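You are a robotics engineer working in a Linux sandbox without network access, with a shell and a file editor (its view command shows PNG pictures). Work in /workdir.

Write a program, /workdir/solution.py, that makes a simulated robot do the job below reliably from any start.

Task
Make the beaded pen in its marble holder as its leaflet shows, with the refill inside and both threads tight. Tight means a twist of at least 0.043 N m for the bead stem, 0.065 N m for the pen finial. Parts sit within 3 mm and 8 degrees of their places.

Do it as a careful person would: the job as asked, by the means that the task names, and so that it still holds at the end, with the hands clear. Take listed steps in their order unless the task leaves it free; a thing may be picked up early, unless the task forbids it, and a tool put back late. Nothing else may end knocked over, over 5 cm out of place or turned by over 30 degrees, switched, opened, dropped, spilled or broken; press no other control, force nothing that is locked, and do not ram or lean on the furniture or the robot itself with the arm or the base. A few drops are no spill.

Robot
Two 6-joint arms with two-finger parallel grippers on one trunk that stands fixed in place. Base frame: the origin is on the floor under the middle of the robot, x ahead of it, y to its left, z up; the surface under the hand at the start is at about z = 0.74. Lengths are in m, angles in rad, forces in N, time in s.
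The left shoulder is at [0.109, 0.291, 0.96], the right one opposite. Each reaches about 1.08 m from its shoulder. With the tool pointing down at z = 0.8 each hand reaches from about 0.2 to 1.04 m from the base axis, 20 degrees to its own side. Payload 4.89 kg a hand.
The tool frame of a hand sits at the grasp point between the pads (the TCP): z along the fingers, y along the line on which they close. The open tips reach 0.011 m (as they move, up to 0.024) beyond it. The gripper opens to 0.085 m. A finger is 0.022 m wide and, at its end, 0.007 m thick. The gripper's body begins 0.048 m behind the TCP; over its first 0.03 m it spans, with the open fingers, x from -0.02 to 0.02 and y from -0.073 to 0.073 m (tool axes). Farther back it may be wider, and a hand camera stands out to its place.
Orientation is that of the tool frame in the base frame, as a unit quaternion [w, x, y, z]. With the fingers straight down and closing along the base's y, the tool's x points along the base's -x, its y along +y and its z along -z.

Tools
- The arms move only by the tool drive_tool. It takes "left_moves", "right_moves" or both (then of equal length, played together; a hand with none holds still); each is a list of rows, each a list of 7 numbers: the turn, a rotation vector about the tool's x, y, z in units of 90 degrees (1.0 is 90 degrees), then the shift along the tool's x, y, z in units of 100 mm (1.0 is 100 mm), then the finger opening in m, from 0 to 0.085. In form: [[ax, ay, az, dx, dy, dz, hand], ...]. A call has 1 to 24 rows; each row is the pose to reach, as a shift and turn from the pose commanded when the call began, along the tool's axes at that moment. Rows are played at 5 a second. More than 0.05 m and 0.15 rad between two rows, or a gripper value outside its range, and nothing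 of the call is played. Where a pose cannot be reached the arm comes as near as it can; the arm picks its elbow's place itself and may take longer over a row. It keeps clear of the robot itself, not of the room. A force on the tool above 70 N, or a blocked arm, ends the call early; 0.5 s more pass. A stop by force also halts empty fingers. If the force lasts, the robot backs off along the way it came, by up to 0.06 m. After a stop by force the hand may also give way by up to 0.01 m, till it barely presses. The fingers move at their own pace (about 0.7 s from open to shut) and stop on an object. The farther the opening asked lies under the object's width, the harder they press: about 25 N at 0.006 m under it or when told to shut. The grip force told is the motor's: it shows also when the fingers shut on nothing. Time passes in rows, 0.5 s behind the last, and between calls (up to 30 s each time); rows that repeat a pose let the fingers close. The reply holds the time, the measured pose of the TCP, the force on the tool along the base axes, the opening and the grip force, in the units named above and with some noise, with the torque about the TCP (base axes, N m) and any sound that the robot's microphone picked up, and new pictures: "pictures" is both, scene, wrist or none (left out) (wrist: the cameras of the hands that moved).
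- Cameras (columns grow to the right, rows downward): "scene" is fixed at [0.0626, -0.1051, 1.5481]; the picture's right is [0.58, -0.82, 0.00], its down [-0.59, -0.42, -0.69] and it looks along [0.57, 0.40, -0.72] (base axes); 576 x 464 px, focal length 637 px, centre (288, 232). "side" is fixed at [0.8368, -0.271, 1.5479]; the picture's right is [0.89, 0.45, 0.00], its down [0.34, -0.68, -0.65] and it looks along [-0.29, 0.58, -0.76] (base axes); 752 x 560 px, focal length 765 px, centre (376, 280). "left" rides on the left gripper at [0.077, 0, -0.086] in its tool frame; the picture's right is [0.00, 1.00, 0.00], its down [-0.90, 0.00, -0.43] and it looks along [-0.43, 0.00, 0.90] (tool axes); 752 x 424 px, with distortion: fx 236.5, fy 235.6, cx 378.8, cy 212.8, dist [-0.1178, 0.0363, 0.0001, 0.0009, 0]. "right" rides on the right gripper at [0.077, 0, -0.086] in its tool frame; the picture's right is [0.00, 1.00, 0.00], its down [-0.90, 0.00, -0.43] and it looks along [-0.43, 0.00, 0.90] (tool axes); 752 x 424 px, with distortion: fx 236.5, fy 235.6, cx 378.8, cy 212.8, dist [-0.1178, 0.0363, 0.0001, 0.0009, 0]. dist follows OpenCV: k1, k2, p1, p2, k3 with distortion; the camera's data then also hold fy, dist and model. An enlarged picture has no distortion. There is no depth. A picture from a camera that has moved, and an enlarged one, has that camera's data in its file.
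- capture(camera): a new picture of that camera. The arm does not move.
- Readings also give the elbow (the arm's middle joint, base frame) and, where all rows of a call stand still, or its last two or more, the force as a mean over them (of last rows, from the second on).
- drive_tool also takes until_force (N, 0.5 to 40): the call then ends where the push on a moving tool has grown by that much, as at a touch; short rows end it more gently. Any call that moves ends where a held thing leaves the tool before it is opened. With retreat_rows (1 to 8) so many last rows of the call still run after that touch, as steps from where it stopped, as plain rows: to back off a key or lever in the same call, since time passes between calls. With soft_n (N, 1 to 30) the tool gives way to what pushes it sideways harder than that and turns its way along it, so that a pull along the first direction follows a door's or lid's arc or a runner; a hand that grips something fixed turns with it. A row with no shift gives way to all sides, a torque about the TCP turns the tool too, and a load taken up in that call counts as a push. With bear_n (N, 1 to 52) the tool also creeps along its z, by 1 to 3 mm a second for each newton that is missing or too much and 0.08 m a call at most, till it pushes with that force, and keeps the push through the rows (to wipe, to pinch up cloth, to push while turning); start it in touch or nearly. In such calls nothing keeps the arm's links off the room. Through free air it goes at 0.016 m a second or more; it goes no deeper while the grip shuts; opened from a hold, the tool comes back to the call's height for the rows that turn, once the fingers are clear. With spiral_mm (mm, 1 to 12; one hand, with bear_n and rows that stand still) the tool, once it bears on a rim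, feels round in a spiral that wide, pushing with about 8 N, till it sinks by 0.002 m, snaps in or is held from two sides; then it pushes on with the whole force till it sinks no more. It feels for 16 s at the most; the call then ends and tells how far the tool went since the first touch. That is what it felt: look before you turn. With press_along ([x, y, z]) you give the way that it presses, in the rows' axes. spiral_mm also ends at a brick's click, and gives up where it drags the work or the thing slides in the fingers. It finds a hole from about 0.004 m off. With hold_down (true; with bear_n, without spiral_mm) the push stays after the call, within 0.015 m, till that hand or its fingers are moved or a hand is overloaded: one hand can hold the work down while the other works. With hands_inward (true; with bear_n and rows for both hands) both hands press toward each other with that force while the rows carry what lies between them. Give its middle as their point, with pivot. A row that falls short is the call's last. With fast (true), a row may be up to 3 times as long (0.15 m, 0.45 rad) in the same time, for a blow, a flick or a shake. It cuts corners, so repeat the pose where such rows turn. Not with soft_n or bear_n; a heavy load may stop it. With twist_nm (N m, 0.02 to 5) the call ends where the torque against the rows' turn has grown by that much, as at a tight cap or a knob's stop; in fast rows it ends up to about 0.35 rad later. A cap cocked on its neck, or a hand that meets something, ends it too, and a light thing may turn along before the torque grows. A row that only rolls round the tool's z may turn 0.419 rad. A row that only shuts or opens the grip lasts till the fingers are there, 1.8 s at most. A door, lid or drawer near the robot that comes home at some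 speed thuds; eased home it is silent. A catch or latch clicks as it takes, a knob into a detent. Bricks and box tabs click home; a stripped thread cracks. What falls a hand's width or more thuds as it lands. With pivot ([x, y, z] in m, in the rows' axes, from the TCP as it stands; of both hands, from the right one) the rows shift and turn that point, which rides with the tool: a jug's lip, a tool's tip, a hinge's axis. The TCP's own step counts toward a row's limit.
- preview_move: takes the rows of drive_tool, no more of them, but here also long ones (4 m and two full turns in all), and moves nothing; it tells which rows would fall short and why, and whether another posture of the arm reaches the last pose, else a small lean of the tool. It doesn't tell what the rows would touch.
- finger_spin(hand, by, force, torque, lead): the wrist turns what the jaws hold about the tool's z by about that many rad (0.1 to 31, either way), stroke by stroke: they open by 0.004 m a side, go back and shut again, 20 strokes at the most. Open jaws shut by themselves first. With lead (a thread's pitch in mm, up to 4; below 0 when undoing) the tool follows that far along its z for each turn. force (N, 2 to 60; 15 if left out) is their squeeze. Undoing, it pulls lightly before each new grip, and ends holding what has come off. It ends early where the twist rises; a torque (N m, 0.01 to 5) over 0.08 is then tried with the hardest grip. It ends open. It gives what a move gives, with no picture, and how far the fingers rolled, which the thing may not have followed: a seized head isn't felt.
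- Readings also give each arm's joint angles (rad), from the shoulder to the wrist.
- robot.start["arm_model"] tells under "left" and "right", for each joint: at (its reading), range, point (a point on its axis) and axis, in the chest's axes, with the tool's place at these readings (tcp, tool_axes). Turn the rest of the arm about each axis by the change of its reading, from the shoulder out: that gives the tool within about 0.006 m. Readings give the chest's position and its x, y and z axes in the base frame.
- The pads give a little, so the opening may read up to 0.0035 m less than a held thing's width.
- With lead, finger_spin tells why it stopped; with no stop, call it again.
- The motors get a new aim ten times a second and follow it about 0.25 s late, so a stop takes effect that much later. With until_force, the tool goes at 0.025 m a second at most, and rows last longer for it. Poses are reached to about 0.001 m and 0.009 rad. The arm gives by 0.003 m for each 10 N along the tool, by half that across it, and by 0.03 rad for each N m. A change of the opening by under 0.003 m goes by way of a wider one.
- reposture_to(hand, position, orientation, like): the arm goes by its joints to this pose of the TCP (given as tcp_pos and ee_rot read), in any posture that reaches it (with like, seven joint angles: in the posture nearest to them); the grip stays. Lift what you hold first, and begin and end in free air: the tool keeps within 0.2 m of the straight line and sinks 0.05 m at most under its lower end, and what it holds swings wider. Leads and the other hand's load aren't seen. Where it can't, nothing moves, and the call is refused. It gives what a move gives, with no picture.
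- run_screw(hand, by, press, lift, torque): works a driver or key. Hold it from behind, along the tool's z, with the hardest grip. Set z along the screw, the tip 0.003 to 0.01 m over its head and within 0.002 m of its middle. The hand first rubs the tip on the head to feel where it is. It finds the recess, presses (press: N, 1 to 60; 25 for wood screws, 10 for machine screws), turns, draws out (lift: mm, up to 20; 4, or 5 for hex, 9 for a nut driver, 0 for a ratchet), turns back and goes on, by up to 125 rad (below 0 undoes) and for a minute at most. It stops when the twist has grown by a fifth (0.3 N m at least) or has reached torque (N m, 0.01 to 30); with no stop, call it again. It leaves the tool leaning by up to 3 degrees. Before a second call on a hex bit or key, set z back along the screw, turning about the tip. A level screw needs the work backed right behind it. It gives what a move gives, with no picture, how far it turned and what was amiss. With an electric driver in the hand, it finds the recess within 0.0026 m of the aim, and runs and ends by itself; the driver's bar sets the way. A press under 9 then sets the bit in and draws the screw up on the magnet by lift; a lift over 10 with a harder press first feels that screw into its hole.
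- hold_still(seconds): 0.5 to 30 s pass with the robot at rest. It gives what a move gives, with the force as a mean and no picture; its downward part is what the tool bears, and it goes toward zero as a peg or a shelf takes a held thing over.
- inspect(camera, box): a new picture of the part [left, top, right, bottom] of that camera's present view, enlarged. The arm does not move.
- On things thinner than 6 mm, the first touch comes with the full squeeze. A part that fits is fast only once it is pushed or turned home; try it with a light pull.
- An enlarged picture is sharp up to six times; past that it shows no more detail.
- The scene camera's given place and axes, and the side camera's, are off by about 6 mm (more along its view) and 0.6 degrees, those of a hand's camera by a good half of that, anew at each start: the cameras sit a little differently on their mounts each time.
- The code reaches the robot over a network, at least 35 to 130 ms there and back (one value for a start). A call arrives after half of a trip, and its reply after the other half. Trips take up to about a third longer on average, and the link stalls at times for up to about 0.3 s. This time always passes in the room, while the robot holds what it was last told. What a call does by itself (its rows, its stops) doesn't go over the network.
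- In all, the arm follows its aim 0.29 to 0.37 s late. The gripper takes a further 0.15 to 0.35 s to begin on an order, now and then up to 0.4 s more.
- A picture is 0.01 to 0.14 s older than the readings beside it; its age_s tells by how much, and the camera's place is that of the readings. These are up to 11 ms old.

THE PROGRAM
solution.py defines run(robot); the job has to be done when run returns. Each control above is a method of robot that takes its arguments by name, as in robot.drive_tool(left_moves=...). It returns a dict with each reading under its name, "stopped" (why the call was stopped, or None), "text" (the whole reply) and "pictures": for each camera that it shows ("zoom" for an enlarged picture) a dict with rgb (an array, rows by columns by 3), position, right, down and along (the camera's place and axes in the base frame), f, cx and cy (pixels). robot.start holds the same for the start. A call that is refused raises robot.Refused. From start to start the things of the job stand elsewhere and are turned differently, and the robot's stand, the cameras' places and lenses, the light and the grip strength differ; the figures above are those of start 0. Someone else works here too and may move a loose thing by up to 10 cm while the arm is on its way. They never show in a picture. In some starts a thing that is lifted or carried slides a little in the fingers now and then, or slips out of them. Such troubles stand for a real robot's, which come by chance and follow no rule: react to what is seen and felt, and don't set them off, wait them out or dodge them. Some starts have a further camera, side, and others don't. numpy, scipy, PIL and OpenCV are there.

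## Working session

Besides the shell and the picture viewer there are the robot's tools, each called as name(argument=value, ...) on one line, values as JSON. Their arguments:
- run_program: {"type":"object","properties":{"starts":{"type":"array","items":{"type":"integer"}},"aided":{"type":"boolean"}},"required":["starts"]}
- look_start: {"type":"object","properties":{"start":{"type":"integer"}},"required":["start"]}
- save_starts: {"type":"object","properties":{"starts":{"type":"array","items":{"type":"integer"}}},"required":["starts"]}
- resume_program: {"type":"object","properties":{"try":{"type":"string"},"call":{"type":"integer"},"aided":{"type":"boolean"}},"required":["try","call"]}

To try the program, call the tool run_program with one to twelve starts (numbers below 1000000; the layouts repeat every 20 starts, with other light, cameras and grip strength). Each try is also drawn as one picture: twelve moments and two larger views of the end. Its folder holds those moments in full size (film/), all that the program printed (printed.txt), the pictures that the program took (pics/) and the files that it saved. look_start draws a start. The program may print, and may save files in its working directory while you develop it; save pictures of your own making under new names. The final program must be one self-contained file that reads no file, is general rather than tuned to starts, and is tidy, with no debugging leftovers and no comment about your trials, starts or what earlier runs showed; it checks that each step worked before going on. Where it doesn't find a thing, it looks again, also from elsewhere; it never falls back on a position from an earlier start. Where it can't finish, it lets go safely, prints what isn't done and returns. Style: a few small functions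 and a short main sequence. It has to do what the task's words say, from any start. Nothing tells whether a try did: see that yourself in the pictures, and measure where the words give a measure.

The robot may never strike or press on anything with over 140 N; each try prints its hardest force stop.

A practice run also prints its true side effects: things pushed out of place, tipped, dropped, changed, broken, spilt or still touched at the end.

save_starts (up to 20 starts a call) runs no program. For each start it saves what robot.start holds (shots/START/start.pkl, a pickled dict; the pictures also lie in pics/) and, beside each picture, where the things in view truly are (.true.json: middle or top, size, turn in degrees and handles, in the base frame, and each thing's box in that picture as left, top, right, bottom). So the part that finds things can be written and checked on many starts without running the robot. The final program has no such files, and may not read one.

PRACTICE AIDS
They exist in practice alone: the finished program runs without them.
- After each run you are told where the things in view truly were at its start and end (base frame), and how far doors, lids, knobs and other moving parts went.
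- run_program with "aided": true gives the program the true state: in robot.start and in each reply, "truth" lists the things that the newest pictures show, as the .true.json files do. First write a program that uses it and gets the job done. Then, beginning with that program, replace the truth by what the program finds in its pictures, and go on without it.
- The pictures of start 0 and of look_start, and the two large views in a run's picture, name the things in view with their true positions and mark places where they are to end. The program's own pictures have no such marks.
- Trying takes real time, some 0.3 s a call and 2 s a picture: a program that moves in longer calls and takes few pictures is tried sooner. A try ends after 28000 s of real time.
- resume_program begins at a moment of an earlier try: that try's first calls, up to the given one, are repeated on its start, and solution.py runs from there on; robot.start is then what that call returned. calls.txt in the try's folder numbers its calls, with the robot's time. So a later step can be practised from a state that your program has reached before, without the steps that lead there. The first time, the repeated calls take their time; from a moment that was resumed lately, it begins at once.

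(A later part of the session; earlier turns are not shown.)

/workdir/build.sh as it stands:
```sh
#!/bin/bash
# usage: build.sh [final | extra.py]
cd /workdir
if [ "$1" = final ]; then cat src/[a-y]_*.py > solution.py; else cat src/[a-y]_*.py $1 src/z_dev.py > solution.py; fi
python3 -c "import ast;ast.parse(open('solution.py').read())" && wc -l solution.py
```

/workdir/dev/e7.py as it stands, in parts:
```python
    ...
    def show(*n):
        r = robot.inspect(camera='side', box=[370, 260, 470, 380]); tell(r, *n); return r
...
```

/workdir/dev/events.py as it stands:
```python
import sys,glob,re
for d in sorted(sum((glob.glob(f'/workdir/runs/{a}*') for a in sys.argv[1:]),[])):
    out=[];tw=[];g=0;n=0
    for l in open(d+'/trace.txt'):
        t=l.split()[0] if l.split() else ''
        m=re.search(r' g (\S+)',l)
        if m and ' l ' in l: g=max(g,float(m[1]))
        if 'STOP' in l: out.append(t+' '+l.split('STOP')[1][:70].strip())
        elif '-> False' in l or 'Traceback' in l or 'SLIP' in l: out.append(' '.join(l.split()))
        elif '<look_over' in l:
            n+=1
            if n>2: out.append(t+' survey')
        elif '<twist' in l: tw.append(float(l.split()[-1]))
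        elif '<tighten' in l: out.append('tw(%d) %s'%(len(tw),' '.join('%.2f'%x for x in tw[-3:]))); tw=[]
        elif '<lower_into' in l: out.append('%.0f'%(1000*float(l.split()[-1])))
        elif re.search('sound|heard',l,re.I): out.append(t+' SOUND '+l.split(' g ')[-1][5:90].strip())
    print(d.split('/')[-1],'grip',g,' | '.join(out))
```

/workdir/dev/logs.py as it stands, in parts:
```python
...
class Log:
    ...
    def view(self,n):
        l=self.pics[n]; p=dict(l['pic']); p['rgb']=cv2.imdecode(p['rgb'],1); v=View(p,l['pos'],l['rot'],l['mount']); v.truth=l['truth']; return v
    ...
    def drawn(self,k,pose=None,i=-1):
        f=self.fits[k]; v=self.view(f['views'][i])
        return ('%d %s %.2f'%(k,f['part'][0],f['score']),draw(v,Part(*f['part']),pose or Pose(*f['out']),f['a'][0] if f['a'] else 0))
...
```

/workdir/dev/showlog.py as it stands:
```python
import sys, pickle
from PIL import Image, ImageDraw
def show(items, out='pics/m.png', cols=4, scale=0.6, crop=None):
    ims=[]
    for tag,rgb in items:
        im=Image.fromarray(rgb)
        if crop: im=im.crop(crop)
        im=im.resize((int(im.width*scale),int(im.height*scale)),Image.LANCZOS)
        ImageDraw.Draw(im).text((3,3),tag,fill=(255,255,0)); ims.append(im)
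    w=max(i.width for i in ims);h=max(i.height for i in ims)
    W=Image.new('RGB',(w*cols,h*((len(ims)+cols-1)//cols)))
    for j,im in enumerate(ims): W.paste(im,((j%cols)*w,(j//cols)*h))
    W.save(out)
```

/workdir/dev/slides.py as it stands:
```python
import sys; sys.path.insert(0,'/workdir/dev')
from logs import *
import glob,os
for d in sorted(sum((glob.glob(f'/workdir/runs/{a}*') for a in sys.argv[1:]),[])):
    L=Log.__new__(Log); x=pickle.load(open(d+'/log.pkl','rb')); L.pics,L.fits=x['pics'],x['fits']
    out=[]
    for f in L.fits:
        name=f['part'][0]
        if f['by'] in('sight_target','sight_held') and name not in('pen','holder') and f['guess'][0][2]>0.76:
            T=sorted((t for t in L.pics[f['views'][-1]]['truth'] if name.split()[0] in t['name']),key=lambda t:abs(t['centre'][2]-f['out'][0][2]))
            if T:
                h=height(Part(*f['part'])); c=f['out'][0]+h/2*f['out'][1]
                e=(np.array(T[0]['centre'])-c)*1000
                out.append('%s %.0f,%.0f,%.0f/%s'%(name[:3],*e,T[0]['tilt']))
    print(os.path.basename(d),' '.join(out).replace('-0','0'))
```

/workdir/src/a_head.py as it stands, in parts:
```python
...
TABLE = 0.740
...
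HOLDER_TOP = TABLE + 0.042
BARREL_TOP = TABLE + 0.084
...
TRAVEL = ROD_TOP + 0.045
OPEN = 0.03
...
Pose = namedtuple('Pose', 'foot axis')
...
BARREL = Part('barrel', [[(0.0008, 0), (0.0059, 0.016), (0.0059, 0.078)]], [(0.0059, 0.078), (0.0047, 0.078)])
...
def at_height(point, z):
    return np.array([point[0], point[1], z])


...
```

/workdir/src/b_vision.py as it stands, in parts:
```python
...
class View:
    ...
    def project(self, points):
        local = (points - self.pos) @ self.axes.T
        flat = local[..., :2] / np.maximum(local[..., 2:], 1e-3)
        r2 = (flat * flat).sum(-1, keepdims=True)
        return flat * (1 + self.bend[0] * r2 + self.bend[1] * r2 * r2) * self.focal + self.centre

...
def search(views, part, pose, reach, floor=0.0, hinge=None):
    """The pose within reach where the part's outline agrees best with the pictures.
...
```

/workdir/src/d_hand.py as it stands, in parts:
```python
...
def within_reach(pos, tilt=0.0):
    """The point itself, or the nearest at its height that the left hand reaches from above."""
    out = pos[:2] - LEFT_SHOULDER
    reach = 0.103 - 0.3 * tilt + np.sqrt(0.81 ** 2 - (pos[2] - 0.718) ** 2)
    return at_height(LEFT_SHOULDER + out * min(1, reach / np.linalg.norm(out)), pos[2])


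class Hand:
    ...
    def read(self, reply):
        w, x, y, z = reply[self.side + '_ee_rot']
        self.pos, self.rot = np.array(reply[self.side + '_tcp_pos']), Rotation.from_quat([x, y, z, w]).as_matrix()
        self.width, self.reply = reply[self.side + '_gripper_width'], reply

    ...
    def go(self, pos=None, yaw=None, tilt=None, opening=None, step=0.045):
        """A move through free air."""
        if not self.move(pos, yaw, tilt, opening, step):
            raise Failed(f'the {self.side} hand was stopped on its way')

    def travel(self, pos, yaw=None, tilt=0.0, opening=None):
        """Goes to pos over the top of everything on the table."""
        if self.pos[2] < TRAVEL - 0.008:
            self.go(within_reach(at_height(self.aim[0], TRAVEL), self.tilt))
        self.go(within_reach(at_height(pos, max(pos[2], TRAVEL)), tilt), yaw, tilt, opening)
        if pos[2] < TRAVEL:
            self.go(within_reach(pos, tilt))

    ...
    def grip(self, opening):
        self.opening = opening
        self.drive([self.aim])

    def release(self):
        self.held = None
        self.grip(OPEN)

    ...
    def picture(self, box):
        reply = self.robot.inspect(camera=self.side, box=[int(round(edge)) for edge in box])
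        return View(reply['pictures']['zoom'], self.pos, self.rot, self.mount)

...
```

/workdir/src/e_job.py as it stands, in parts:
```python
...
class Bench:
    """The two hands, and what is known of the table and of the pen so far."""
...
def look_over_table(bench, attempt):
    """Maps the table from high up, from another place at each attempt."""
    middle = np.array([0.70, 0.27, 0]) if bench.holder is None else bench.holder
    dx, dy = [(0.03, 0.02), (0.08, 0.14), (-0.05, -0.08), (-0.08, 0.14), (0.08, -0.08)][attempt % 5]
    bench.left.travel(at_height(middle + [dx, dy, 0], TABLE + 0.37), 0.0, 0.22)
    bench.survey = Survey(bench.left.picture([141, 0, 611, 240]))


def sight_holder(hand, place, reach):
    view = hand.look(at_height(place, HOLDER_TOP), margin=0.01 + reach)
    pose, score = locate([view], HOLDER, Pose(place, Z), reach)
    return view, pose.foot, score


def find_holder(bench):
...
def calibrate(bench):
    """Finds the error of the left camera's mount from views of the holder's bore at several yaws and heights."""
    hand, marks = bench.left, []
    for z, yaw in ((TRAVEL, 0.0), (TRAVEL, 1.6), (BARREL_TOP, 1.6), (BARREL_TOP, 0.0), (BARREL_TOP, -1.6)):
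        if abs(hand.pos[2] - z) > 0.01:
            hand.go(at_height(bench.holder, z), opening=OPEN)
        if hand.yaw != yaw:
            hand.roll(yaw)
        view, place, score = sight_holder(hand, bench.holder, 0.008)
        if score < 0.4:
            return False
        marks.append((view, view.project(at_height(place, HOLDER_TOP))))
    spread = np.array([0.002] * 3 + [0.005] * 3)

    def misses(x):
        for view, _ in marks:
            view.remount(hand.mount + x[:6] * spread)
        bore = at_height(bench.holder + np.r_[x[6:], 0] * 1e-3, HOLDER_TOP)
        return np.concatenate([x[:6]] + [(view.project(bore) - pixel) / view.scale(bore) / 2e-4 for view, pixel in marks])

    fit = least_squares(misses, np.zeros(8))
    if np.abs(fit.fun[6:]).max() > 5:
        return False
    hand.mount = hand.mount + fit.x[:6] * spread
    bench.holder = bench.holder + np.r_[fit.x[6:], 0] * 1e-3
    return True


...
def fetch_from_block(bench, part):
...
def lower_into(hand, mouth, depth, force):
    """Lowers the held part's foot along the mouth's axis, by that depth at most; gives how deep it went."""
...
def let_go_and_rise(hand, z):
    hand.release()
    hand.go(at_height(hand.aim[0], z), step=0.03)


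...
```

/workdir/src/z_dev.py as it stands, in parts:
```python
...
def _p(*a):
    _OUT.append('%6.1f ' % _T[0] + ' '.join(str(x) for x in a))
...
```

```bash
cd /workdir; python3 dev/events.py 017 | cut -c1-420; python3 dev/slides.py 017 | cut -c1-200; awk '/<take finial -> True/{f=1} f{print}' runs/017_start12/trace.txt | grep -v 'drive r' | cut -c1-185 | head -24; echo; awk '/<thread_bead white bead -> True/{f=1} f{print} /<thread_bead brass bead -> False/{exit}' runs/017_start22/trace.txt | cut -c1-185 | tail -16
```

```text
017_start12 grip 29.4 36 | 38 | 4 | tw(8) 0.07 0.11 0.06 | 66 | 68 | 65 | 53 | 37 | 24 | 14 | 0 | -0 | 0 | -0
017_start13 grip 43.5 14 | 36 | 36 | 4 | tw(3) 0.05 0.08 0.11 | 68 | 68 | 65 | 53 | 36 | 26 | 15 | 2 | tw(3) 0.10 0.13 0.12
017_start14 grip 29.5 36 | 36 | 4 | tw(7) 0.07 0.09 0.08 | 67 | 68 | 65 | 53 | 36 | 26 | 324.4 <thread_bead white bead -> False | 326.4 survey | 331.6 <take white bead -> False | 333.7 survey | 338.6 <take white bead -> False | 340.4 <take white bead -> False | 343.0 <take white bead -> False | 346.2 survey | 352.4 <take white bead -> False | 354.6 <take white bead -> False | 356.3 <take white bead -> False | 358.2 s
017_start15 grip 26.5 36 | 37 | 4 | tw(6) 0.06 0.07 0.12 | 179.5 <take brass bead -> False | 183.9 survey | 68 | 68 | 65 | 53 | 37 | 25 | 15 | 2 | tw(7) 0.08 0.07 0.12
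017_start16 grip 29.4 33 | 38 | 4 | tw(7) 0.06 0.06 0.10 | 68 | 68 | 64 | 53 | 37 | 24 | 333.9 <thread_bead white bead -> False | 336.5 survey | 342.7 <take white bead -> False | 345.9 survey | 352.2 <take white bead -> False | 354.2 <take white bead -> False | 357.2 <take white bead -> False | 360.3 survey | 366.5 <take white bead -> False | 369.6 <take white bead -> False | 371.7 <take white bead -> False | 373.7 s
017_start17 grip 40.4 36 | 36 | 4 | tw(7) 0.06 0.06 0.10 | 69 | 68 | 65 | 52 | 37 | 25 | 16 | 2 | tw(11) 0.07 0.09 0.13
017_start18 grip 40.7 36 | 36 | 4 | tw(5) 0.08 0.07 0.10 | 68 | 69 | 64 | 53 | 38 | 24 | 16 | 2 | tw(3) 0.10 0.13 0.11
017_start19 grip 33.5 36 | 38 | 4 | tw(5) 0.08 0.08 0.11 | 67 | 68 | 66 | 52 | 36 | 24 | 15 | 2 | tw(3) 0.11 0.10 0.11
017_start20 grip 35.4 36 | 38 | 4 | tw(4) 0.08 0.07 0.08 | 66 | 67 | 64 | 54 | 37 | 26 | 15 | 2 | tw(7) 0.09 0.10 0.14
017_start21 grip 31.5 36 | 36 | 4 | tw(9) 0.06 0.06 0.11 | 67 | 67 | 65 | 53 | 282.4 <take purple bead -> False | 286.2 survey | 36 | 25 | 335.6 <thread_bead white bead -> False | 337.9 survey | 343.2 <take white bead -> False | 346.4 survey | 353.1 <take white bead -> False | 356.0 <take white bead -> False | 357.9 <take white bead -> False | 361.6 survey | 368.6 <take white bead -> False | 372.1 <take white bead ->
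017_start22 grip 30.4 36 | 38 | 4 | tw(6) 0.08 0.07 0.09 | 192.8 stopped in row 4 (left hand): the held thing left the tool; the comma | 195.7 survey | 66 | 68 | 66 | 54 | 37 | 329.8 <take white bead -> False | 331.9 survey | 338.0 <take white bead -> False | 339.6 <take white bead -> False | 343.2 survey | 26 | 373.0 survey | 377.9 survey | 383.7 survey | 389.5 survey | 394.4 survey
017_start23 grip 41.8 36 | 37 | 4 | tw(7) 0.09 0.06 0.08 | 68 | 68 | 65 | 53 | 37 | 25 | 15 | 3 | tw(5) 0.10 0.12 0.11
017_start12 bar 0,0,-1/0 ref -1,1,0/1 ste 0,0,-1/0 bra 1,-1,1/0 tea 0,0,1/0 pin 0,0,0/1 dai -1,1,1/2 pur 0,0,0/2 whi 0,0,-1/0 bra 0,0,1/0 fin 0,1,-2/0 fin -1,1,-2/1 fin -1,0,-2/1 fin -1,1,-2/1
017_start13 bar 1,0,0/0 bar 0,0,0/1 ref 0,0,0/0 ste -1,0,0/0 bra 0,0,0/0 tea 0,0,0/0 pin 0,0,-1/0 dai 0,0,1/1 pur 0,0,0/0 whi 0,0,0/0 bra 0,0,1/0 fin 0,0,0/1
017_start14 bar 0,0,-1/0 ref 1,0,0/1 ste 0,0,0/0 bra -1,0,0/0 tea -1,0,0/0 pin -1,0,0/1 dai -1,1,0/1 pur -1,0,0/0 whi -1,0,0/1
017_start15 bar 1,0,0/0 ref 1,0,0/0 ste -1,0,0/0 bra 0,0,0/0 tea 0,-1,0/0 pin 1,0,0/1 dai 1,0,0/0 pur 0,-1,0/0 whi 1,0,0/0 bra 0,0,0/0 fin 0,0,0/1
017_start16 bar 1,0,-3/0 ref -1,-1,0/0 ste 0,1,1/0 bra 0,0,0/0 tea -1,2,1/0 pin -1,1,1/0 dai -2,1,0/0 pur 0,1,0/0 whi 1,-1,-2/0
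017_start17 bar -1,1,-1/0 ref 0,0,0/0 ste 0,0,-1/0 bra 0,0,0/0 tea 0,0,0/0 pin 1,-1,0/1 dai -1,0,0/1 pur 0,0,0/0 whi -1,0,0/0 bra -1,0,0/0 fin 0,0,0/0
017_start18 bar 0,0,-1/0 ref 0,0,0/0 ste 0,1,0/0 bra 0,0,0/0 tea -1,0,0/1 pin 0,0,0/1 dai 0,0,0/0 pur 0,0,0/0 whi 0,0,0/0 bra 0,0,0/1 fin 1,0,0/0
017_start19 bar -1,1,0/0 ref -1,0,0/0 ste 0,0,0/0 bra -1,0,1/0 tea 0,0,-1/0 pin 0,0,0/0 dai 0,1,0/1 pur 1,0,0/1 whi 0,0,1/0 bra 0,0,1/0 fin 0,-1,0/1
017_start20 bar 0,1,0/0 ref 0,0,0/0 ste 0,0,-1/0 bra 0,1,1/0 tea 0,0,0/0 pin 0,0,0/0 dai -2,1,2/1 pur 0,-1,0/1 whi 0,0,0/0 bra -1,0,0/0 fin 1,0,0/0
017_start21 bar -1,0,0/1 ref 0,1,0/0 ste 0,1,0/0 bra 0,1,0/0 tea 0,1,0/0 pin -1,2,1/0 dai 0,1,0/1 pur 0,2,-1/1 whi 0,0,0/0
017_start22 bar 0,-1,0/1 ref 0,0,0/0 ste 0,1,0/0 bra 0,0,1/0 tea 0,0,1/0 pin -1,0,-1/0 dai 0,1,-1/0 pur 0,1,0/0 whi 0,0,0/0
017_start23 bar -1,0,0/0 ref 0,0,0/0 ste 0,0,-1/0 bra 0,0,0/0 tea -1,1,0/1 pin 0,0,0/0 dai -1,0,0/1 pur -1,0,0/0 whi 0,0,0/0 bra 0,0,0/0 fin 0,-1,0/0
 346.9 <take finial -> True
 348.4    #264 drive l 4 [516.9 184.3 963.8] F [0.6, 0.4, -0.7] Tz -0.03 0.01 w 0.0138 g 29.2 
 351.8    #265 drive l 14 [634.1 229.2 966.2] F [0.3, -0.3, -0.5] Tz 0.01 0.0 w 0.0138 g 28.7 
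 360.8    #271 drive l 1 [633.9 229.5 965.9] F [0.6, 0.4, 0.9] Tz 0.05 -0.02 w 0.0138 g 29.0 
 362.3    #273 drive l 4 [634.4 230.  965.7] F [0.5, 0.0, -0.8] Tz 0.02 0.0 w 0.0138 g 29.4 
 362.3 FIT 56 pic [66, 67] pen score 0.82 moved [ 1.6 -6.7  0.1] foot [636.5 223.4 740.1] top [637.4 232.6 919.9] lean 2.9 truth [0.637, 0.231, 0.869] 1 [0.817, 0.92]
 362.3 FIT 57 pic [68] finial score 0.86 moved [ 1.  -0.9  0. ] foot [635.1 229.4 939. ] top [635.  229.6 953. ] lean 0.8 truth [0.635, 0.23, 0.944] 0 [0.937, 0.951]
 365.0    #276 drive l 2 [635.9 232.9 950.4] F [-0.5, 0.6, 0.3] Tz -0.01 0.02 w 0.0138 g 29.1 
 365.9    #277 drive l 1 [637.3 232.9 950.4] F [-0.1, -0.4, -0.1] Tz 0.04 0.02 w 0.0138 g 28.9 
 366.7    #278 drive l 1 [636.5 233.8 949.6] F [0.0, -1.1, 0.2] Tz -0.01 0.02 w 0.0138 g 28.6 
 367.9    #279 drive l 3 [636.7 233.2 946.3] F [0.5, -0.4, 0.6] Tz -0.02 0.02 w 0.0138 g 28.9 stopped in row 3 (left hand): the force on the tool changed 
 367.9 <lower_into -> 0.0003
 368.9    #280 drive l 2 [637.1 232.7 965.1] F [0.2, 0.0, -0.1] Tz 0.0 0.02 w 0.0138 g 29.0 
 371.7    #281 drive l 11 [634.1 230.  965.8] F [-1.0, -0.3, -0.5] Tz -0.02 0.0 w 0.0138 g 28.6 
 373.2    #283 drive l 4 [634.3 230.  965.7] F [0.9, 0.0, 0.0] Tz -0.02 -0.04 w 0.0138 g 28.9 
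 373.2 FIT 58 pic [69, 70] pen score 0.83 moved [ 2.8 -7.7  0.1] foot [637.8 222.4 740.1] top [637.1 232.8 919.8] lean 3.3 truth [0.636, 0.232, 0.869] 1 [0.817, 0.92]
 373.2 FIT 59 pic [71] finial score 0.87 moved [ 0.1 -0.1  0. ] foot [635.3 229.5 939. ] top [635.1 229.6 953. ] lean 0.8 truth [0.634, 0.231, 0.944] 1 [0.937, 0.951]
 375.9    #286 drive l 2 [636.7 233.8 948.8] F [0.3, 0.1, 0.4] Tz 0.0 0.02 w 0.0138 g 29.2 
 376.8    #287 drive l 1 [636.8 234.  948.8] F [-0.4, 0.1, -0.1] Tz 0.01 -0.01 w 0.0138 g 28.6 
 377.6    #288 drive l 1 [636.  233.2 950.1] F [1.3, 0.5, 1.3] Tz -0.01 0.01 w 0.0138 g 28.6 
 378.8    #289 drive l 3 [636.1 233.2 946.6] F [0.1, -0.1, -0.2] Tz 0.0 0.01 w 0.0138 g 28.5 stopped in row 3 (left hand): the force on the tool changed 
 378.8 <lower_into -> -0.0001
 379.8    #290 drive l 2 [635.4 234.  965.3] F [0.1, 0.3, 0.0] Tz 0.01 -0.01 w 0.0138 g 28.8 
 382.6    #291 drive l 11 [635.5 230.3 965.8] F [1.4, 0.3, -0.1] Tz -0.02 -0.03 w 0.0138 g 28.4 

 369.7 <thread_bead white bead -> True
 373.0    #258 drive l 11 [ 788.1  265.9 1111.2] F [-0.3, -0.4, 0.1] Tz -0.02 0.03 w 0.0301 g 0.0 
 373.0 <look_over_table -> 
 377.9    #260 drive l 3 [ 803.7  377.  1110.5] F [0.7, 0.7, 0.3] Tz 0.02 -0.01 w 0.0301 g 0.1 
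 377.9 <look_over_table -> 
 383.7    #262 drive l 5 [ 759.1  159.6 1111.2] F [0.2, -0.1, -0.1] Tz -0.01 0.0 w 0.0301 g 0.1 
 383.7 <look_over_table -> 
 389.5    #264 drive l 5 [ 753.4  367.9 1109. ] F [-0.2, -0.1, 0.5] Tz -0.01 0.03 w 0.0301 g 0.0 
 389.5 <look_over_table -> 
 394.4    #266 drive l 4 [ 769.3  195.1 1107.8] F [0.4, -1.5, 0.8] Tz 0.03 0.0 w 0.0301 g 0.1 
 394.4 <look_over_table -> 
 394.4 mount [  -1.3  -37.  -106.5    8.4    1.6    0.1] holder [0.8 0.2 0.7]
```

```bash
cd /workdir && grep -B7 -A6 'STOP' runs/017_start22/trace.txt | cut -c1-420; for s in 14 16 21; do grep -B1 'white bead -> False' runs/017_start$s/trace.txt | head -1 | cut -c1-200; done; grep 'FIT.*\(barrel\|white\)' runs/017_start16/trace.txt | head -12 | cut -c1-200; grep mount runs/017*/trace.txt | cut -c6-100
```

```text
 184.1 FIT 19 pic [22] brass bead score 0.92 moved [-2.1 -0.3  0. ] foot [763.9 188.1 740. ] top [763.9 188.1 748. ] lean 0.0 truth [0.764, 0.188, 0.744] 0 [0.74, 0.748]
 186.1    #119 drive l 4 [763.7 186.5 787. ] F [0.2, -0.3, 0.9] Tz -0.01 -0.03 w 0.0298 g 0.1 
 186.1 FIT 20 pic [23] brass bead score 0.83 moved [0.2 0.2 0. ] foot [764.1 188.3 740. ] top [764.1 188.3 748. ] lean 0.0 truth [0.764, 0.188, 0.744] 0 [0.74, 0.748]
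 188.0    #121 drive l 3 [764.1 188.4 766.6] F [0.2, 0.4, -0.3] Tz -0.04 -0.01 w 0.0298 g 0.0 
 189.6    #122 drive l 1 [764.1 188.4 766.5] F [0.6, -0.6, 0.3] Tz 0.02 0.02 w 0.0125 g 29.8 
 190.9    #123 drive l 3 [766.  188.1 802.2] F [0.2, 0.9, -0.1] Tz 0.0 -0.01 w 0.0125 g 29.6 
 190.9 <take brass bead -> True
 192.8 STOP stopped in row 4 (left hand): the held thing left the tool; the commanded pose is now the measured one | w: [0.0418, -0.4122, 1.3862] ; left joints allow a turn about the tool's z of: [3.142, -2.793] ; chest position: [0.0001, 0.0001, 0.9601] ; chest axes: [[1.0, 0.0, 0.0], [0.0, 1.0, 0.0], [0.0, 0.0, 1.0]] ; stopped in row 4 (left hand): the held thing left the tool; the commanded pose is now the measure
 192.8    #124 drive l 4 [764.4 190.8 964.7] F [0.0, -0.8, 0.1] Tz 0.01 -0.02 w 0.0001 g 24.2 stopped in row 4 (left hand): the held thing left the tool; 
 194.2    #125 drive l 1 [764.4 190.8 964.7] F [-0.7, 0.1, -0.1] Tz -0.02 0.01 w 0.0298 g 0.1 
 195.7    #126 drive l 4 [ 787.9  264.5 1109.9] F [0.1, -0.1, -0.3] Tz 0.02 0.0 w 0.0298 g 0.1 
 195.7 <look_over_table -> 
 200.4    #128 drive l 7 [822.7  38.1 966.1] F [-0.3, 0.1, -0.6] Tz -0.02 0.01 w 0.0298 g 0.1 
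 200.4 FIT 21 pic [25] brass bead score 0.91 moved [-1.5  2.1  0. ] foot [821.5  41.5 740. ] top [821.5  41.5 748. ] lean 0.0 truth [0.821, 0.041, 0.744] 0 [0.74, 0.748]
 324.4 FIT 48 pic [57] white bead score 0.60 moved [-4.5 -5.1  0.1] foot [680.5 274.8 740.1] top [686.4 279.9 903.9] lean 2.7 truth [0.687, 0.28, 0.899] 1 [0.894, 0.904]
 333.9 FIT 48 pic [57] white bead score 0.58 moved [-2.2  6.5 -0.1] foot [732.3 236.1 739.9] top [732.  233.9 903.9] lean 0.8 truth [0.732, 0.233, 0.899] 2 [0.894, 0.904]
 335.6 FIT 50 pic [60] white bead score 0.59 moved [-2.6  7.3  0. ] foot [732.4 237.3 740. ] top [737.7 233.7 903.9] lean 2.2 truth [0.738, 0.234, 0.899] 2 [0.894, 0.904]
  32.0 FIT 6 pic [8] barrel score 0.82 moved [-4.7  1.8  0. ] foot [667.9 402.6 744. ] top [667.9 402.6 822. ] lean 0.0 truth [0.668, 0.403, 0.783] 0 [0.744, 0.822]
  36.9 FIT 7 pic [9] barrel score 0.63 moved [0.8 0.  0. ] foot [668.7 402.6 744. ] top [668.7 402.6 822. ] lean 0.0 truth [0.668, 0.403, 0.783] 0 [0.744, 0.822]
  45.1 FIT 9 pic [11] barrel score 0.85 moved [-1.5 -0.2  0. ] foot [733.6 228.5 801.9] top [733.1 229.  879.9] lean 0.6 truth [0.734, 0.229, 0.838] 0 [0.799, 0.877]
  52.8 FIT 10 pic [12] barrel score 0.92 moved [3.9 0.9 0. ] foot [738.4 230.5 740. ] top [735.7 230.1 824. ] lean 1.9 truth [0.735, 0.23, 0.785] 1 [0.746, 0.824]
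  70.3 FIT 13 pic [15] barrel score 0.92 moved [6.5 0.4 0.1] foot [741.  230.  740.1] top [736.  230.2 823.9] lean 3.4 truth [0.735, 0.23, 0.785] 1 [0.746, 0.824]
 106.7 FIT 17 pic [20] barrel score 0.73 moved [-2.2  3.3  0.1] foot [732.3 232.9 740.1] top [735.1 228.1 823.9] lean 3.8 truth [0.735, 0.229, 0.785] 1 [0.746, 0.824]
 314.3 FIT 44 pic [52] white bead score 0.89 moved [-1.6  3.2  0. ] foot [809.  152.3 740. ] top [809.  152.3 750. ] lean 0.0 truth [0.809, 0.152, 0.745] 0 [0.74, 0.75]
 316.4 FIT 45 pic [53] white bead score 0.64 moved [0.5 0.  0. ] foot [809.5 152.4 740. ] top [809.5 152.4 750. ] lean 0.0 truth [0.809, 0.152, 0.745] 0 [0.74, 0.75]
 325.7 FIT 47 pic [56] white bead score 0.76 moved [-0.8  1.   0. ] foot [733.6 229.8 939.3] top [733.4 229.9 949.3] lean 0.7 truth [0.734, 0.229, 0.942] 0 [0.937, 0.947]
 333.9 FIT 48 pic [57] white bead score 0.58 moved [-2.2  6.5 -0.1] foot [732.3 236.1 739.9] top [732.  233.9 903.9] lean 0.8 truth [0.732, 0.233, 0.899] 2 [0.894, 0.904]
 342.7 FIT 49 pic [59] white bead score 0.56 moved [-1.7 -0.2  0. ] foot [738.2 152.5 740. ] top [738.2 152.5 750. ] lean 0.0 truth [0.732, 0.233, 0.899] 2 [0.894, 0.904]
 352.2 FIT 50 pic [61] white bead score 0.55 moved [-1.4  1.7  0. ] foot [739.  153.9 740. ] top [739.  153.9 750. ] lean 0.0 truth [0.732, 0.233, 0.899] 2 [0.894, 0.904]
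017_start12/trace.txt: 400.1 mount [  -1.7  -30.1 -113.2   -5.5    5.2    1.7] holder [0.6 0.2 
017_start13/trace.txt: 486.6 mount [  -1.9  -30.9 -111.5   -1.7    0.7   -1. ] holder [0.7 0.2 
017_start14/trace.txt: 399.2 mount [   3.1  -31.7 -109.2    4.9   -3.3    0.1] holder [0.7 0.3 
017_start15/trace.txt: 497.6 mount [  -1.1  -32.6 -113.    -6.8   -4.1   -2.6] holder [0.7 0.2 
017_start16/trace.txt: 419.3 mount [   0.5  -37.3 -106.2    7.2   -5.6   -2.4] holder [0.7 0.2 
017_start17/trace.txt: 486.3 mount [   1.4  -32.1 -109.4    4.3    0.6    1. ] holder [0.6 0.3 
017_start18/trace.txt: 480.5 mount [   3.   -33.  -111.3   -3.7   -2.6    0.5] holder [0.6 0.2 
017_start19/trace.txt: 491.1 mount [   0.   -33.2 -111.9   -5.2    5.4    3.1] holder [0.6 0.2 
017_start20/trace.txt: 469.4 mount [   0.4  -32.5 -111.8   -3.6    1.9    1.2] holder [0.6 0.2 
017_start21/trace.txt: 406.9 mount [   2.   -30.8 -110.1    4.8   -6.9   -2.3] holder [0.7 0.2 
017_start22/trace.txt: 394.4 mount [  -1.3  -37.  -106.5    8.4    1.6    0.1] holder [0.8 0.2 
017_start23/trace.txt: 479.2 mount [   0.3  -33.1 -110.3    2.2    3.4    1.7] holder [0.5 0.2 
```

```bash
cd /workdir && cat > /tmp/a.py <<'E'
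import sys; sys.path.insert(0,'/workdir/dev')
from logs import *
ims=[]
def inhand(L,name): return [k for k,f in enumerate(L.fits) if f['by']=='sight_target' and f['part'][0].startswith(name) and f['guess'][0][2]>0.76]
for s,name in ((12,'fin'),(16,'bar'),(16,'whi'),(16,'teal'),(16,'dai'),(20,'dai'),(21,'pink'),(21,'pur')):
    L=Log(f'017_start{s}'); t,im=L.drawn(inhand(L,name)[0]); ims.append((f's{s} '+t,im))
for s in (14,16,21):
    L=Log(f'017_start{s}'); t,im=L.drawn([k for k,f in enumerate(L.fits) if f['by']=='shows_on_pen'][-1]); ims.append((f's{s} '+t,im))
L=Log('017_start22'); v=L.view(len(L.pics)-1); c=v.project(np.array([.776,.251,.746])).astype(int)
ims.append(('s22',cv2.resize(v.rgb[c[1]-35:c[1]+35,c[0]-62:c[0]+62],(752,424),interpolation=cv2.INTER_CUBIC)))
show(ims,'/workdir/pics/m.png',cols=3)
E
python3 /tmp/a.py
```

```text
(no output)
```

View /workdir/pics/m.png

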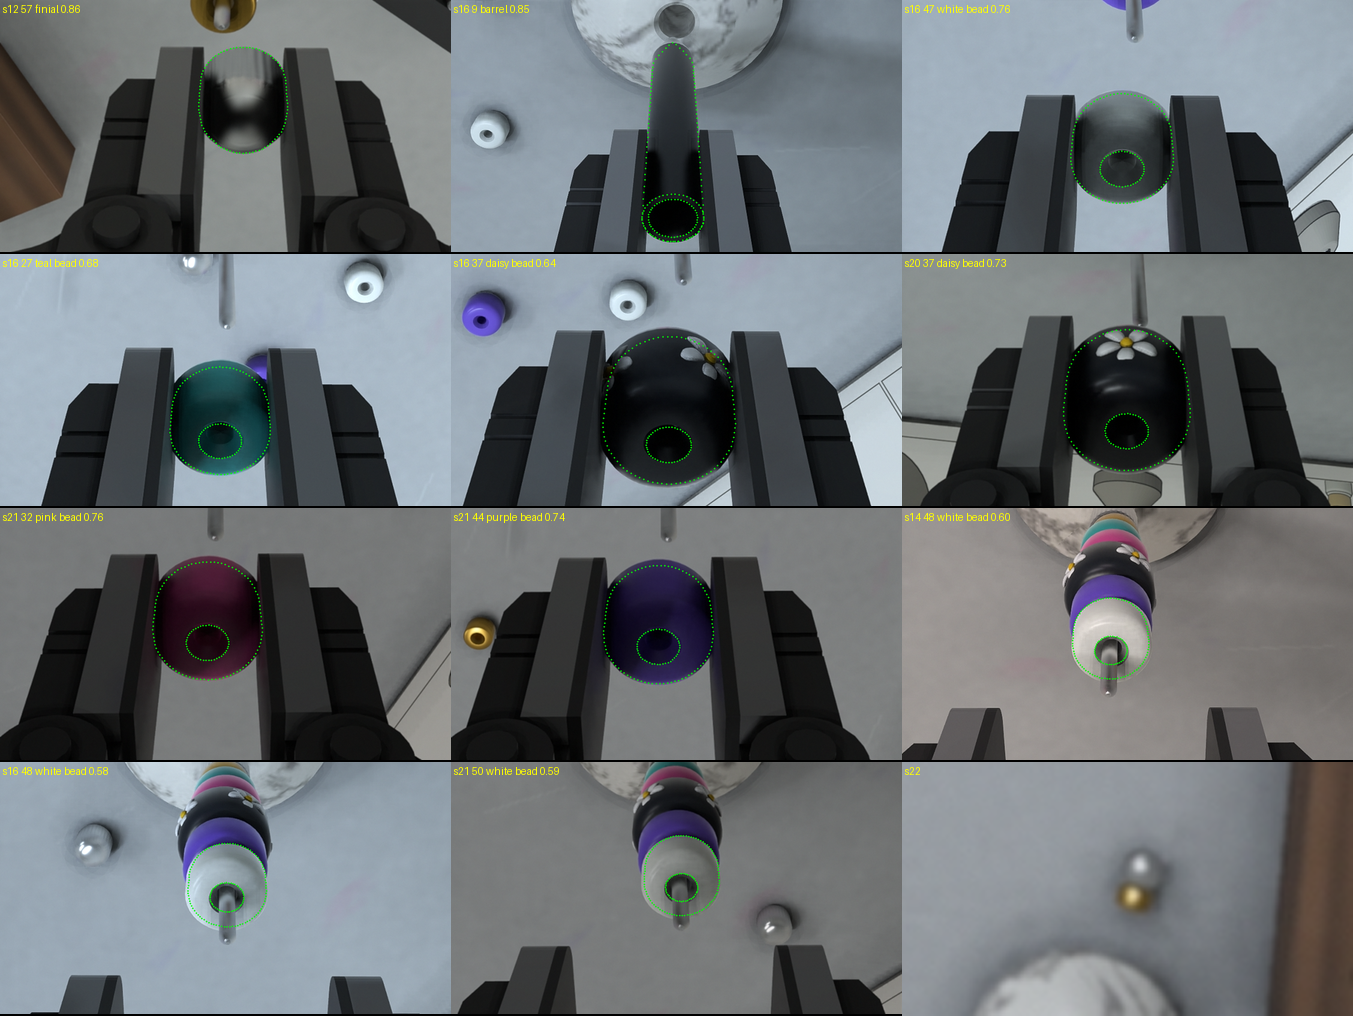

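```bash
cd /workdir && python3 - <<'E'
p='src/e_job.py'; s=open(p).read()
old=s[s.index("    for z, yaw in ((TRAVEL, 0.0)"):s.index("        view, place, score = sight_holder(hand, bench.holder, 0.008)")]
new='''    for side, z, yaw in ((0, TRAVEL, 0), (0.14, TRAVEL, 0), (-0.12, TRAVEL, 0), (0, TRAVEL, 1.6),
                         (0, BARREL_TOP, 1.6), (0, BARREL_TOP, 0), (0, BARREL_TOP, -1.6)):
        hand.go(within_reach(at_height(bench.holder + side * Y, z)), yaw, opening=OPEN)
'''
s=s.replace(old,new)
open(p,'w').write(s)
E
cat > dev/x2.py <<'E'


def _where(hand, name):
    v = hand.picture([250, 60, 510, 400])
    T = [t for t in v.truth if name in t['name']]
    return T[0] if T else None

def _main(robot):
    bench = Bench(robot); hand = bench.left
    find_holder(bench); calibrate(bench); look_over_table(bench, 0)
    first = True
    try:
        for n in range(26):
            if first: fetch_from_block(bench, BARREL); first = False
            else:
                hand.go(at_height(bench.holder, TABLE + 0.088), step=0.03); hand.grip(0.0)
                hand.held = Pose(np.array([0, 0, hand.pos[2] - 0.746]), -Z)
                hand.go(hand.aim[0] + 0.035 * Z, step=0.012)
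            hand.travel(at_height(bench.holder - 0.15 * Y, TRAVEL))
            hand.travel(at_height(bench.holder, 0.89))
            t = _where(hand, 'barrel')
            off = hand.rot.T @ (np.array(t['centre']) - hand.pos)
            _p('CARRY', n, 'offset', off * 1000, 'expected z %.1f' % (1000 * (hand.held.foot[2] - 0.039)), 'tilt', t['tilt'], 'yaw', t['yaw'])
            hand.held = Pose(off + [0, 0, 0.039], -Z)
            for k in range(3):
                d = lower_into(hand, Pose(at_height(bench.holder, HOLDER_TOP), Z), 0.036, 8)
                if d > 0.02: break
                hand.go(hand.aim[0] + 0.02 * Z)
            let_go_and_rise(hand, 0.87)
    except Slipped:
        hand.release(); robot.hold_still(seconds=3); look_over_table(bench, 0)
        _p('CARRY slipped', [t for t in bench.survey.view.truth if 'barrel' in t['name']])
E
./build.sh dev/x2.py
```

```text
958 solution.py
```

run_program(starts=[12,16,22,21], aided=true)

```text
start 12: the program ran to its end; ended at 483 s after 394 calls; force stops 0; side effects: none; picture: runs/018_start12/film.png
truly, at the start (base frame, m): pen barrel middle [0.681, 0.392, 0.783], turned -106.0 degrees; ink refill middle [0.638, 0.404, 0.777], turned -106.0 degrees; brass spacer bead middle [0.66, 0.329, 0.744], turned -93.0 degrees; teal clay bead middle [0.692, 0.332, 0.745], turned 103.0 degrees; pink clay bead middle [0.548, 0.291, 0.746], turned -24.0 degrees; daisy clay bead middle [0.502, 0.229, 0.748], turned -92.0 degrees; purple clay bead middle [0.562, 0.07, 0.746], turned -142.0 degrees; white clay bead middle [0.628, 0.101, 0.745], turned -29.0 degrees; brass spacer bead middle [0.725, 0.143, 0.744], turned 67.0 degrees; bead stem middle [0.595, 0.416, 0.818], turned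 -106.0 degrees; pen finial middle [0.514, 0.182, 0.747], turned -80.0 degrees; earring box middle [0.525, -0.058, 0.749], turned -86.0 degrees; pendant box middle [0.635, -0.058, 0.749], turned -86.0 degrees; pink mailer left inner wall middle [0.543, -0.143, 0.741], turned to -0.0 degrees (shut 90.0, open 0.0); pink mailer left wall top middle [0.543, -0.174, 0.741], turned to -0.0 degrees (shut 90.0, open 0.0); pen parts block middle [0.638, 0.404, 0.757], turned -106.0 degrees
truly, at the end (base frame, m): pen barrel middle [0.634, 0.23, 0.785], turned -118.0 degrees; ink refill middle [0.638, 0.405, 0.777], turned -105.0 degrees; brass spacer bead middle [0.66, 0.329, 0.744], turned -93.0 degrees; teal clay bead middle [0.692, 0.332, 0.745], turned 103.0 degrees; pink clay bead middle [0.548, 0.291, 0.746], turned -24.0 degrees; daisy clay bead middle [0.502, 0.229, 0.748], turned -92.0 degrees; purple clay bead middle [0.562, 0.07, 0.746], turned -142.0 degrees; white clay bead middle [0.628, 0.101, 0.745], turned -29.0 degrees; brass spacer bead middle [0.725, 0.143, 0.744], turned 67.0 degrees; bead stem middle [0.595, 0.416, 0.818], turned -105.0 degrees; pen finial middle [0.514, 0.182, 0.747], turned -80.0 degrees; marble pen holder middle [0.634, 0.23, 0.761], turned -89.0 degrees; pen parts block middle [0.638, 0.405, 0.757], turned -105.0 degrees; earring box middle [0.525, -0.058, 0.749], turned -86.0 degrees; pendant box middle [0.635, -0.058, 0.749], turned -86.0 degrees; pen leaflet middle [0.912, 0.206, 0.873], turned -81.0 degrees
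truly, parts that move: pink mailer left inner wall turns from 90 (shut) to 0 (open) degrees: -0 at the start, -0 to -0 on the way, -0 at the end; pink mailer left wall top turns from 90 (shut) to 0 (open) degrees: -0 at the start, -0 to -0 on the way, -0 at the end; pink mailer left outer wall turns from 90 (shut) to 0 (open) degrees: -0 at the start, -0 to -0 on the way, -0 at the end
sim 483 s, real 976 s, 38 pictures

start 16: the program ran to its end; ended at 501 s after 355 calls; force stops 0; side effects: none; picture: runs/018_start16/film.png
truly, at the start (base frame, m): pen barrel middle [0.668, 0.403, 0.783], turned -62.0 degrees; ink refill middle [0.629, 0.381, 0.777], turned -62.0 degrees; brass spacer bead middle [0.616, 0.033, 0.744], turned 149.0 degrees; teal clay bead middle [0.664, 0.142, 0.745], turned -142.0 degrees; pink clay bead middle [0.571, 0.153, 0.746], turned -87.0 degrees; daisy clay bead middle [0.566, 0.295, 0.748], turned -83.0 degrees; purple clay bead middle [0.777, 0.099, 0.746], turned -165.0 degrees; white clay bead middle [0.809, 0.152, 0.745], turned 72.0 degrees; brass spacer bead middle [0.561, 0.108, 0.744], turned 115.0 degrees; bead stem middle [0.589, 0.36, 0.818], turned -62.0 degrees; pen finial middle [0.738, 0.153, 0.747], turned 14.0 degrees; pen parts block middle [0.629, 0.381, 0.757], turned -62.0 degrees; earring box middle [0.625, -0.058, 0.749], turned -86.0 degrees; pink mailer left inner wall middle [0.643, -0.143, 0.741], turned to -0.0 degrees (shut 90.0, open 0.0); pink mailer left wall top middle [0.643, -0.174, 0.741], turned to -0.0 degrees (shut 90.0, open 0.0); pink mailer left front ear middle [0.565, -0.214, 0.741], turned to -0.0 degrees (shut 90.0, open 0.0)
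truly, at the end (base frame, m): pen barrel middle [0.736, 0.229, 0.785], turned -49.0 degrees; ink refill middle [0.629, 0.381, 0.777], turned -62.0 degrees; brass spacer bead middle [0.616, 0.033, 0.744], turned 149.0 degrees; teal clay bead middle [0.664, 0.142, 0.745], turned -142.0 degrees; pink clay bead middle [0.571, 0.153, 0.746], turned -87.0 degrees; daisy clay bead middle [0.566, 0.295, 0.748], turned -83.0 degrees; purple clay bead middle [0.777, 0.099, 0.746], turned -165.0 degrees; white clay bead middle [0.809, 0.152, 0.745], turned 72.0 degrees; brass spacer bead middle [0.561, 0.108, 0.744], turned 115.0 degrees; bead stem middle [0.589, 0.36, 0.818], turned -62.0 degrees; pen finial middle [0.738, 0.153, 0.747], turned 14.0 degrees; marble pen holder middle [0.736, 0.229, 0.761], turned -90.0 degrees; pen parts block middle [0.629, 0.381, 0.757], turned -62.0 degrees; pen leaflet middle [1.002, 0.189, 0.873], turned -83.0 degrees; earring box middle [0.625, -0.058, 0.749], turned -86.0 degrees; pendant box middle [0.735, -0.058, 0.749], turned -86.0 degrees
truly, parts that move: pink mailer left inner wall turns from 90 (shut) to 0 (open) degrees: -0 at the start, -0 to -0 on the way, -0 at the end; pink mailer left wall top turns from 90 (shut) to 0 (open) degrees: -0 at the start, -0 to -0 on the way, -0 at the end; pink mailer left front ear turns from 90 (shut) to 0 (open) degrees: -0 at the start, -0 to -0 on the way, -0 at the end; pink mailer left outer wall turns from 90 (shut) to 0 (open) degrees: -0 at the start, -0 to -0 on the way, -0 at the end
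sim 501 s, real 974 s, 38 pictures

start 22: the program ran to its end; ended at 237 s after 167 calls; force stops 0; side effects: none; picture: runs/018_start22/film.png
truly, at the start (base frame, m): pen barrel middle [0.798, 0.332, 0.783], turned -93.0 degrees; ink refill middle [0.754, 0.334, 0.777], turned -93.0 degrees; brass spacer bead middle [0.764, 0.188, 0.744], turned -82.0 degrees; teal clay bead middle [0.898, 0.096, 0.745], turned -131.0 degrees; pink clay bead middle [0.728, 0.059, 0.746], turned 1.0 degrees; daisy clay bead middle [0.655, 0.188, 0.748], turned 96.0 degrees; purple clay bead middle [0.887, 0.478, 0.746], turned -36.0 degrees; white clay bead middle [0.917, 0.186, 0.745], turned -151.0 degrees; brass spacer bead middle [0.821, 0.041, 0.744], turned 47.0 degrees; bead stem middle [0.709, 0.337, 0.818], turned -93.0 degrees; pen finial middle [0.767, 0.253, 0.747], turned 148.0 degrees; pink mailer left front ear middle [0.665, -0.215, 0.741], turned to -0.0 degrees (shut 90.0, open 0.0); earring box middle [0.725, -0.058, 0.749], turned -86.0 degrees; pink mailer left inner wall middle [0.743, -0.143, 0.741], turned to -0.0 degrees (shut 90.0, open 0.0); pink mailer left wall top middle [0.743, -0.174, 0.741], turned to -0.0 degrees (shut 90.0, open 0.0); pink mailer left outer wall middle [0.743, -0.205, 0.741], turned to -0.0 degrees (shut 90.0, open 0.0)
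truly, at the end (base frame, m): pen barrel middle [0.835, 0.23, 0.785], turned -108.0 degrees; ink refill middle [0.752, 0.333, 0.777], turned -94.0 degrees; brass spacer bead middle [0.764, 0.188, 0.744], turned -82.0 degrees; teal clay bead middle [0.898, 0.096, 0.745], turned -131.0 degrees; pink clay bead middle [0.728, 0.059, 0.746], turned 1.0 degrees; daisy clay bead middle [0.655, 0.188, 0.748], turned 96.0 degrees; purple clay bead middle [0.887, 0.478, 0.746], turned -36.0 degrees; white clay bead middle [0.917, 0.186, 0.745], turned -151.0 degrees; brass spacer bead middle [0.821, 0.041, 0.744], turned 47.0 degrees; bead stem middle [0.708, 0.336, 0.818], turned -94.0 degrees; pen finial middle [0.767, 0.253, 0.747], turned 148.0 degrees; marble pen holder middle [0.835, 0.23, 0.761], turned -90.0 degrees; pen parts block middle [0.752, 0.334, 0.757], turned -94.0 degrees; pink mailer left front ear middle [0.665, -0.215, 0.741], turned to -0.0 degrees (shut 90.0, open 0.0); earring box middle [0.725, -0.058, 0.749], turned -86.0 degrees; pink mailer left inner wall middle [0.743, -0.143, 0.741], turned to -0.0 degrees (shut 90.0, open 0.0)
truly, parts that move: pink mailer left front ear turns from 90 (shut) to 0 (open) degrees: -0 at the start, -0 to -0 on the way, -0 at the end; pink mailer left inner wall turns from 90 (shut) to 0 (open) degrees: -0 at the start, -0 to -0 on the way, -0 at the end; pink mailer left wall top turns from 90 (shut) to 0 (open) degrees: -0 at the start, -0 to -0 on the way, -0 at the end; pink mailer left outer wall turns from 90 (shut) to 0 (open) degrees: -0 at the start, -0 to -0 on the way, -0 at the end
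sim 237 s, real 475 s, 23 pictures

start 21: the program ran to its end; ended at 491 s after 358 calls; force stops 0; side effects: none; picture: runs/018_start21/film.png
truly, at the start (base frame, m): pen barrel middle [0.806, 0.345, 0.783], turned -80.0 degrees; ink refill middle [0.762, 0.337, 0.777], turned -80.0 degrees; brass spacer bead middle [0.601, 0.225, 0.744], turned 148.0 degrees; teal clay bead middle [0.806, 0.114, 0.745], turned 64.0 degrees; pink clay bead middle [0.649, 0.341, 0.746], turned -75.0 degrees; daisy clay bead middle [0.656, 0.202, 0.748], turned 88.0 degrees; purple clay bead middle [0.606, 0.395, 0.746], turned -38.0 degrees; white clay bead middle [0.85, 0.25, 0.745], turned -127.0 degrees; brass spacer bead middle [0.678, 0.072, 0.744], turned 122.0 degrees; bead stem middle [0.717, 0.33, 0.818], turned -80.0 degrees; pen finial middle [0.838, 0.205, 0.747], turned 173.0 degrees; earring box middle [0.625, -0.058, 0.749], turned -86.0 degrees; pink mailer left inner wall middle [0.643, -0.143, 0.741], turned to -0.0 degrees (shut 90.0, open 0.0); pendant box middle [0.735, -0.058, 0.749], turned -86.0 degrees; pink mailer left wall top middle [0.643, -0.174, 0.741], turned to -0.0 degrees (shut 90.0, open 0.0); pink mailer left front ear middle [0.565, -0.214, 0.741], turned to -0.0 degrees (shut 90.0, open 0.0)
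truly, at the end (base frame, m): pen barrel middle [0.735, 0.23, 0.785], turned -68.0 degrees; ink refill middle [0.762, 0.337, 0.777], turned -80.0 degrees; brass spacer bead middle [0.601, 0.225, 0.744], turned 148.0 degrees; teal clay bead middle [0.806, 0.114, 0.745], turned 64.0 degrees; pink clay bead middle [0.649, 0.341, 0.746], turned -75.0 degrees; daisy clay bead middle [0.656, 0.202, 0.748], turned 88.0 degrees; purple clay bead middle [0.606, 0.395, 0.746], turned -38.0 degrees; white clay bead middle [0.85, 0.25, 0.745], turned -127.0 degrees; brass spacer bead middle [0.678, 0.072, 0.744], turned 122.0 degrees; bead stem middle [0.717, 0.33, 0.818], turned -80.0 degrees; pen finial middle [0.838, 0.205, 0.747], turned 173.0 degrees; marble pen holder middle [0.735, 0.23, 0.761], turned -90.0 degrees; pen parts block middle [0.762, 0.337, 0.757], turned -80.0 degrees; earring box middle [0.625, -0.058, 0.749], turned -86.0 degrees; pen leaflet middle [0.989, 0.165, 0.873], turned -89.0 degrees; pink mailer left inner wall middle [0.643, -0.143, 0.741], turned to -0.0 degrees (shut 90.0, open 0.0)
truly, parts that move: pink mailer left inner wall turns from 90 (shut) to 0 (open) degrees: -0 at the start, -0 to -0 on the way, -0 at the end; pink mailer left wall top turns from 90 (shut) to 0 (open) degrees: -0 at the start, -0 to -0 on the way, -0 at the end; pink mailer left front ear turns from 90 (shut) to 0 (open) degrees: -0 at the start, -0 to -0 on the way, -0 at the end
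sim 491 s, real 954 s, 38 pictures
```

```bash
cd /workdir; for s in 12 16 22 21; do echo "== $s $(grep mount runs/018_start$s/trace.txt | cut -c8-70) $(grep '<calibrate' runs/018_start$s/trace.txt)"; grep CARRY runs/018_start$s/trace.txt | python3 -c "
import sys,re
o=[]
for l in sys.stdin:
    m=re.search(r'offset \[(.*?)\] expected z (\S+) tilt (\S+)',l)
    if m: x=[float(a) for a in m[1].split()]; o.append('%.0f,%.0f/%s'%(x[0],x[2]-float(m[2]),m[3]))
    else: o.append(l.strip()[:300])
print(' '.join(o).replace('-0','0'))"; grep STOP runs/018_start$s/trace.txt | cut -c1-120; done; grep -B8 -A3 STOP runs/018_start22/trace.txt | cut -c1-160 | tail -12
```

```text
== 12 mount [  -1.7  -30.5 -113.7   -3.2    5.     7.1] holder [0.6 0   28.9 <calibrate -> True
0,-1/0 1,0/1 0,0/0 1,0/1 1,0/1 0,0/1 1,0/1 1,0/1 0,0/1 0,0/0 -1,0/1 0,0/0 1,0/1 -1,0/1 1,0/1 -1,0/1 1,0/0 1,1/1 1,0/1 2,0/1 0,0/1 2,0/0 0,0/1 0,0/0 3,0/1 1,1/1
== 16 mount [  -0.3  -35.5 -102.1   -0.7   -9.5    5.8] holder [0.7 0   28.2 <calibrate -> True
0,0/0 -1,1/0 -1,0/1 -1,0/1 -1,0/1 -1,0/0 -1,0/0 -1,0/1 -1,0/1 0,0/0 -1,0/1 -1,0/0 -1,0/1 0,0/0 -1,0/1 -2,1/0 -1,4/1 -2,0/1 -1,-1/1 0,-1/1 0,0/0 0,-1/0 -2,0/1 -2,0/0 0,2/1 -1,0/0
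== 22 mount [  -1.   -35.4 -103.4    1.3    3.2   -1.4] holder [0.8 0   28.4 <calibrate -> True
2,0/0 -2,0/0 -2,0/1 1,1/1 1,0/0 0,0/0 -1,0/1 -2,0/0 -1,1/1 0,0/0 237.0 CARRY slipped [{'name': 'pen barrel', 'centre': [0.835, 0.23, 0.785], 'size': [0.012, 0.012, 0.078], 'yaw': -108.0, 'tilt': 1, 'foot_top_z': [0.746, 0.824]}]
== 21 mount [   2.   -29.7 -105.6   -1.8   -6.7   -4.2] holder [0.7 0   29.6 <calibrate -> True
1,0/0 0,1/1 0,0/0 1,0/0 0,2/0 -1,1/1 -1,0/0 0,0/0 1,0/0 0,0/0 0,0/0 0,-1/0 0,0/0 -1,0/0 0,0/0 0,0/0 1,0/0 0,0/0 1,-1/0 -1,0/1 0,0/0 0,0/1 -1,0/1 0,0/0 -1,-1/0 -1,-1/0
```

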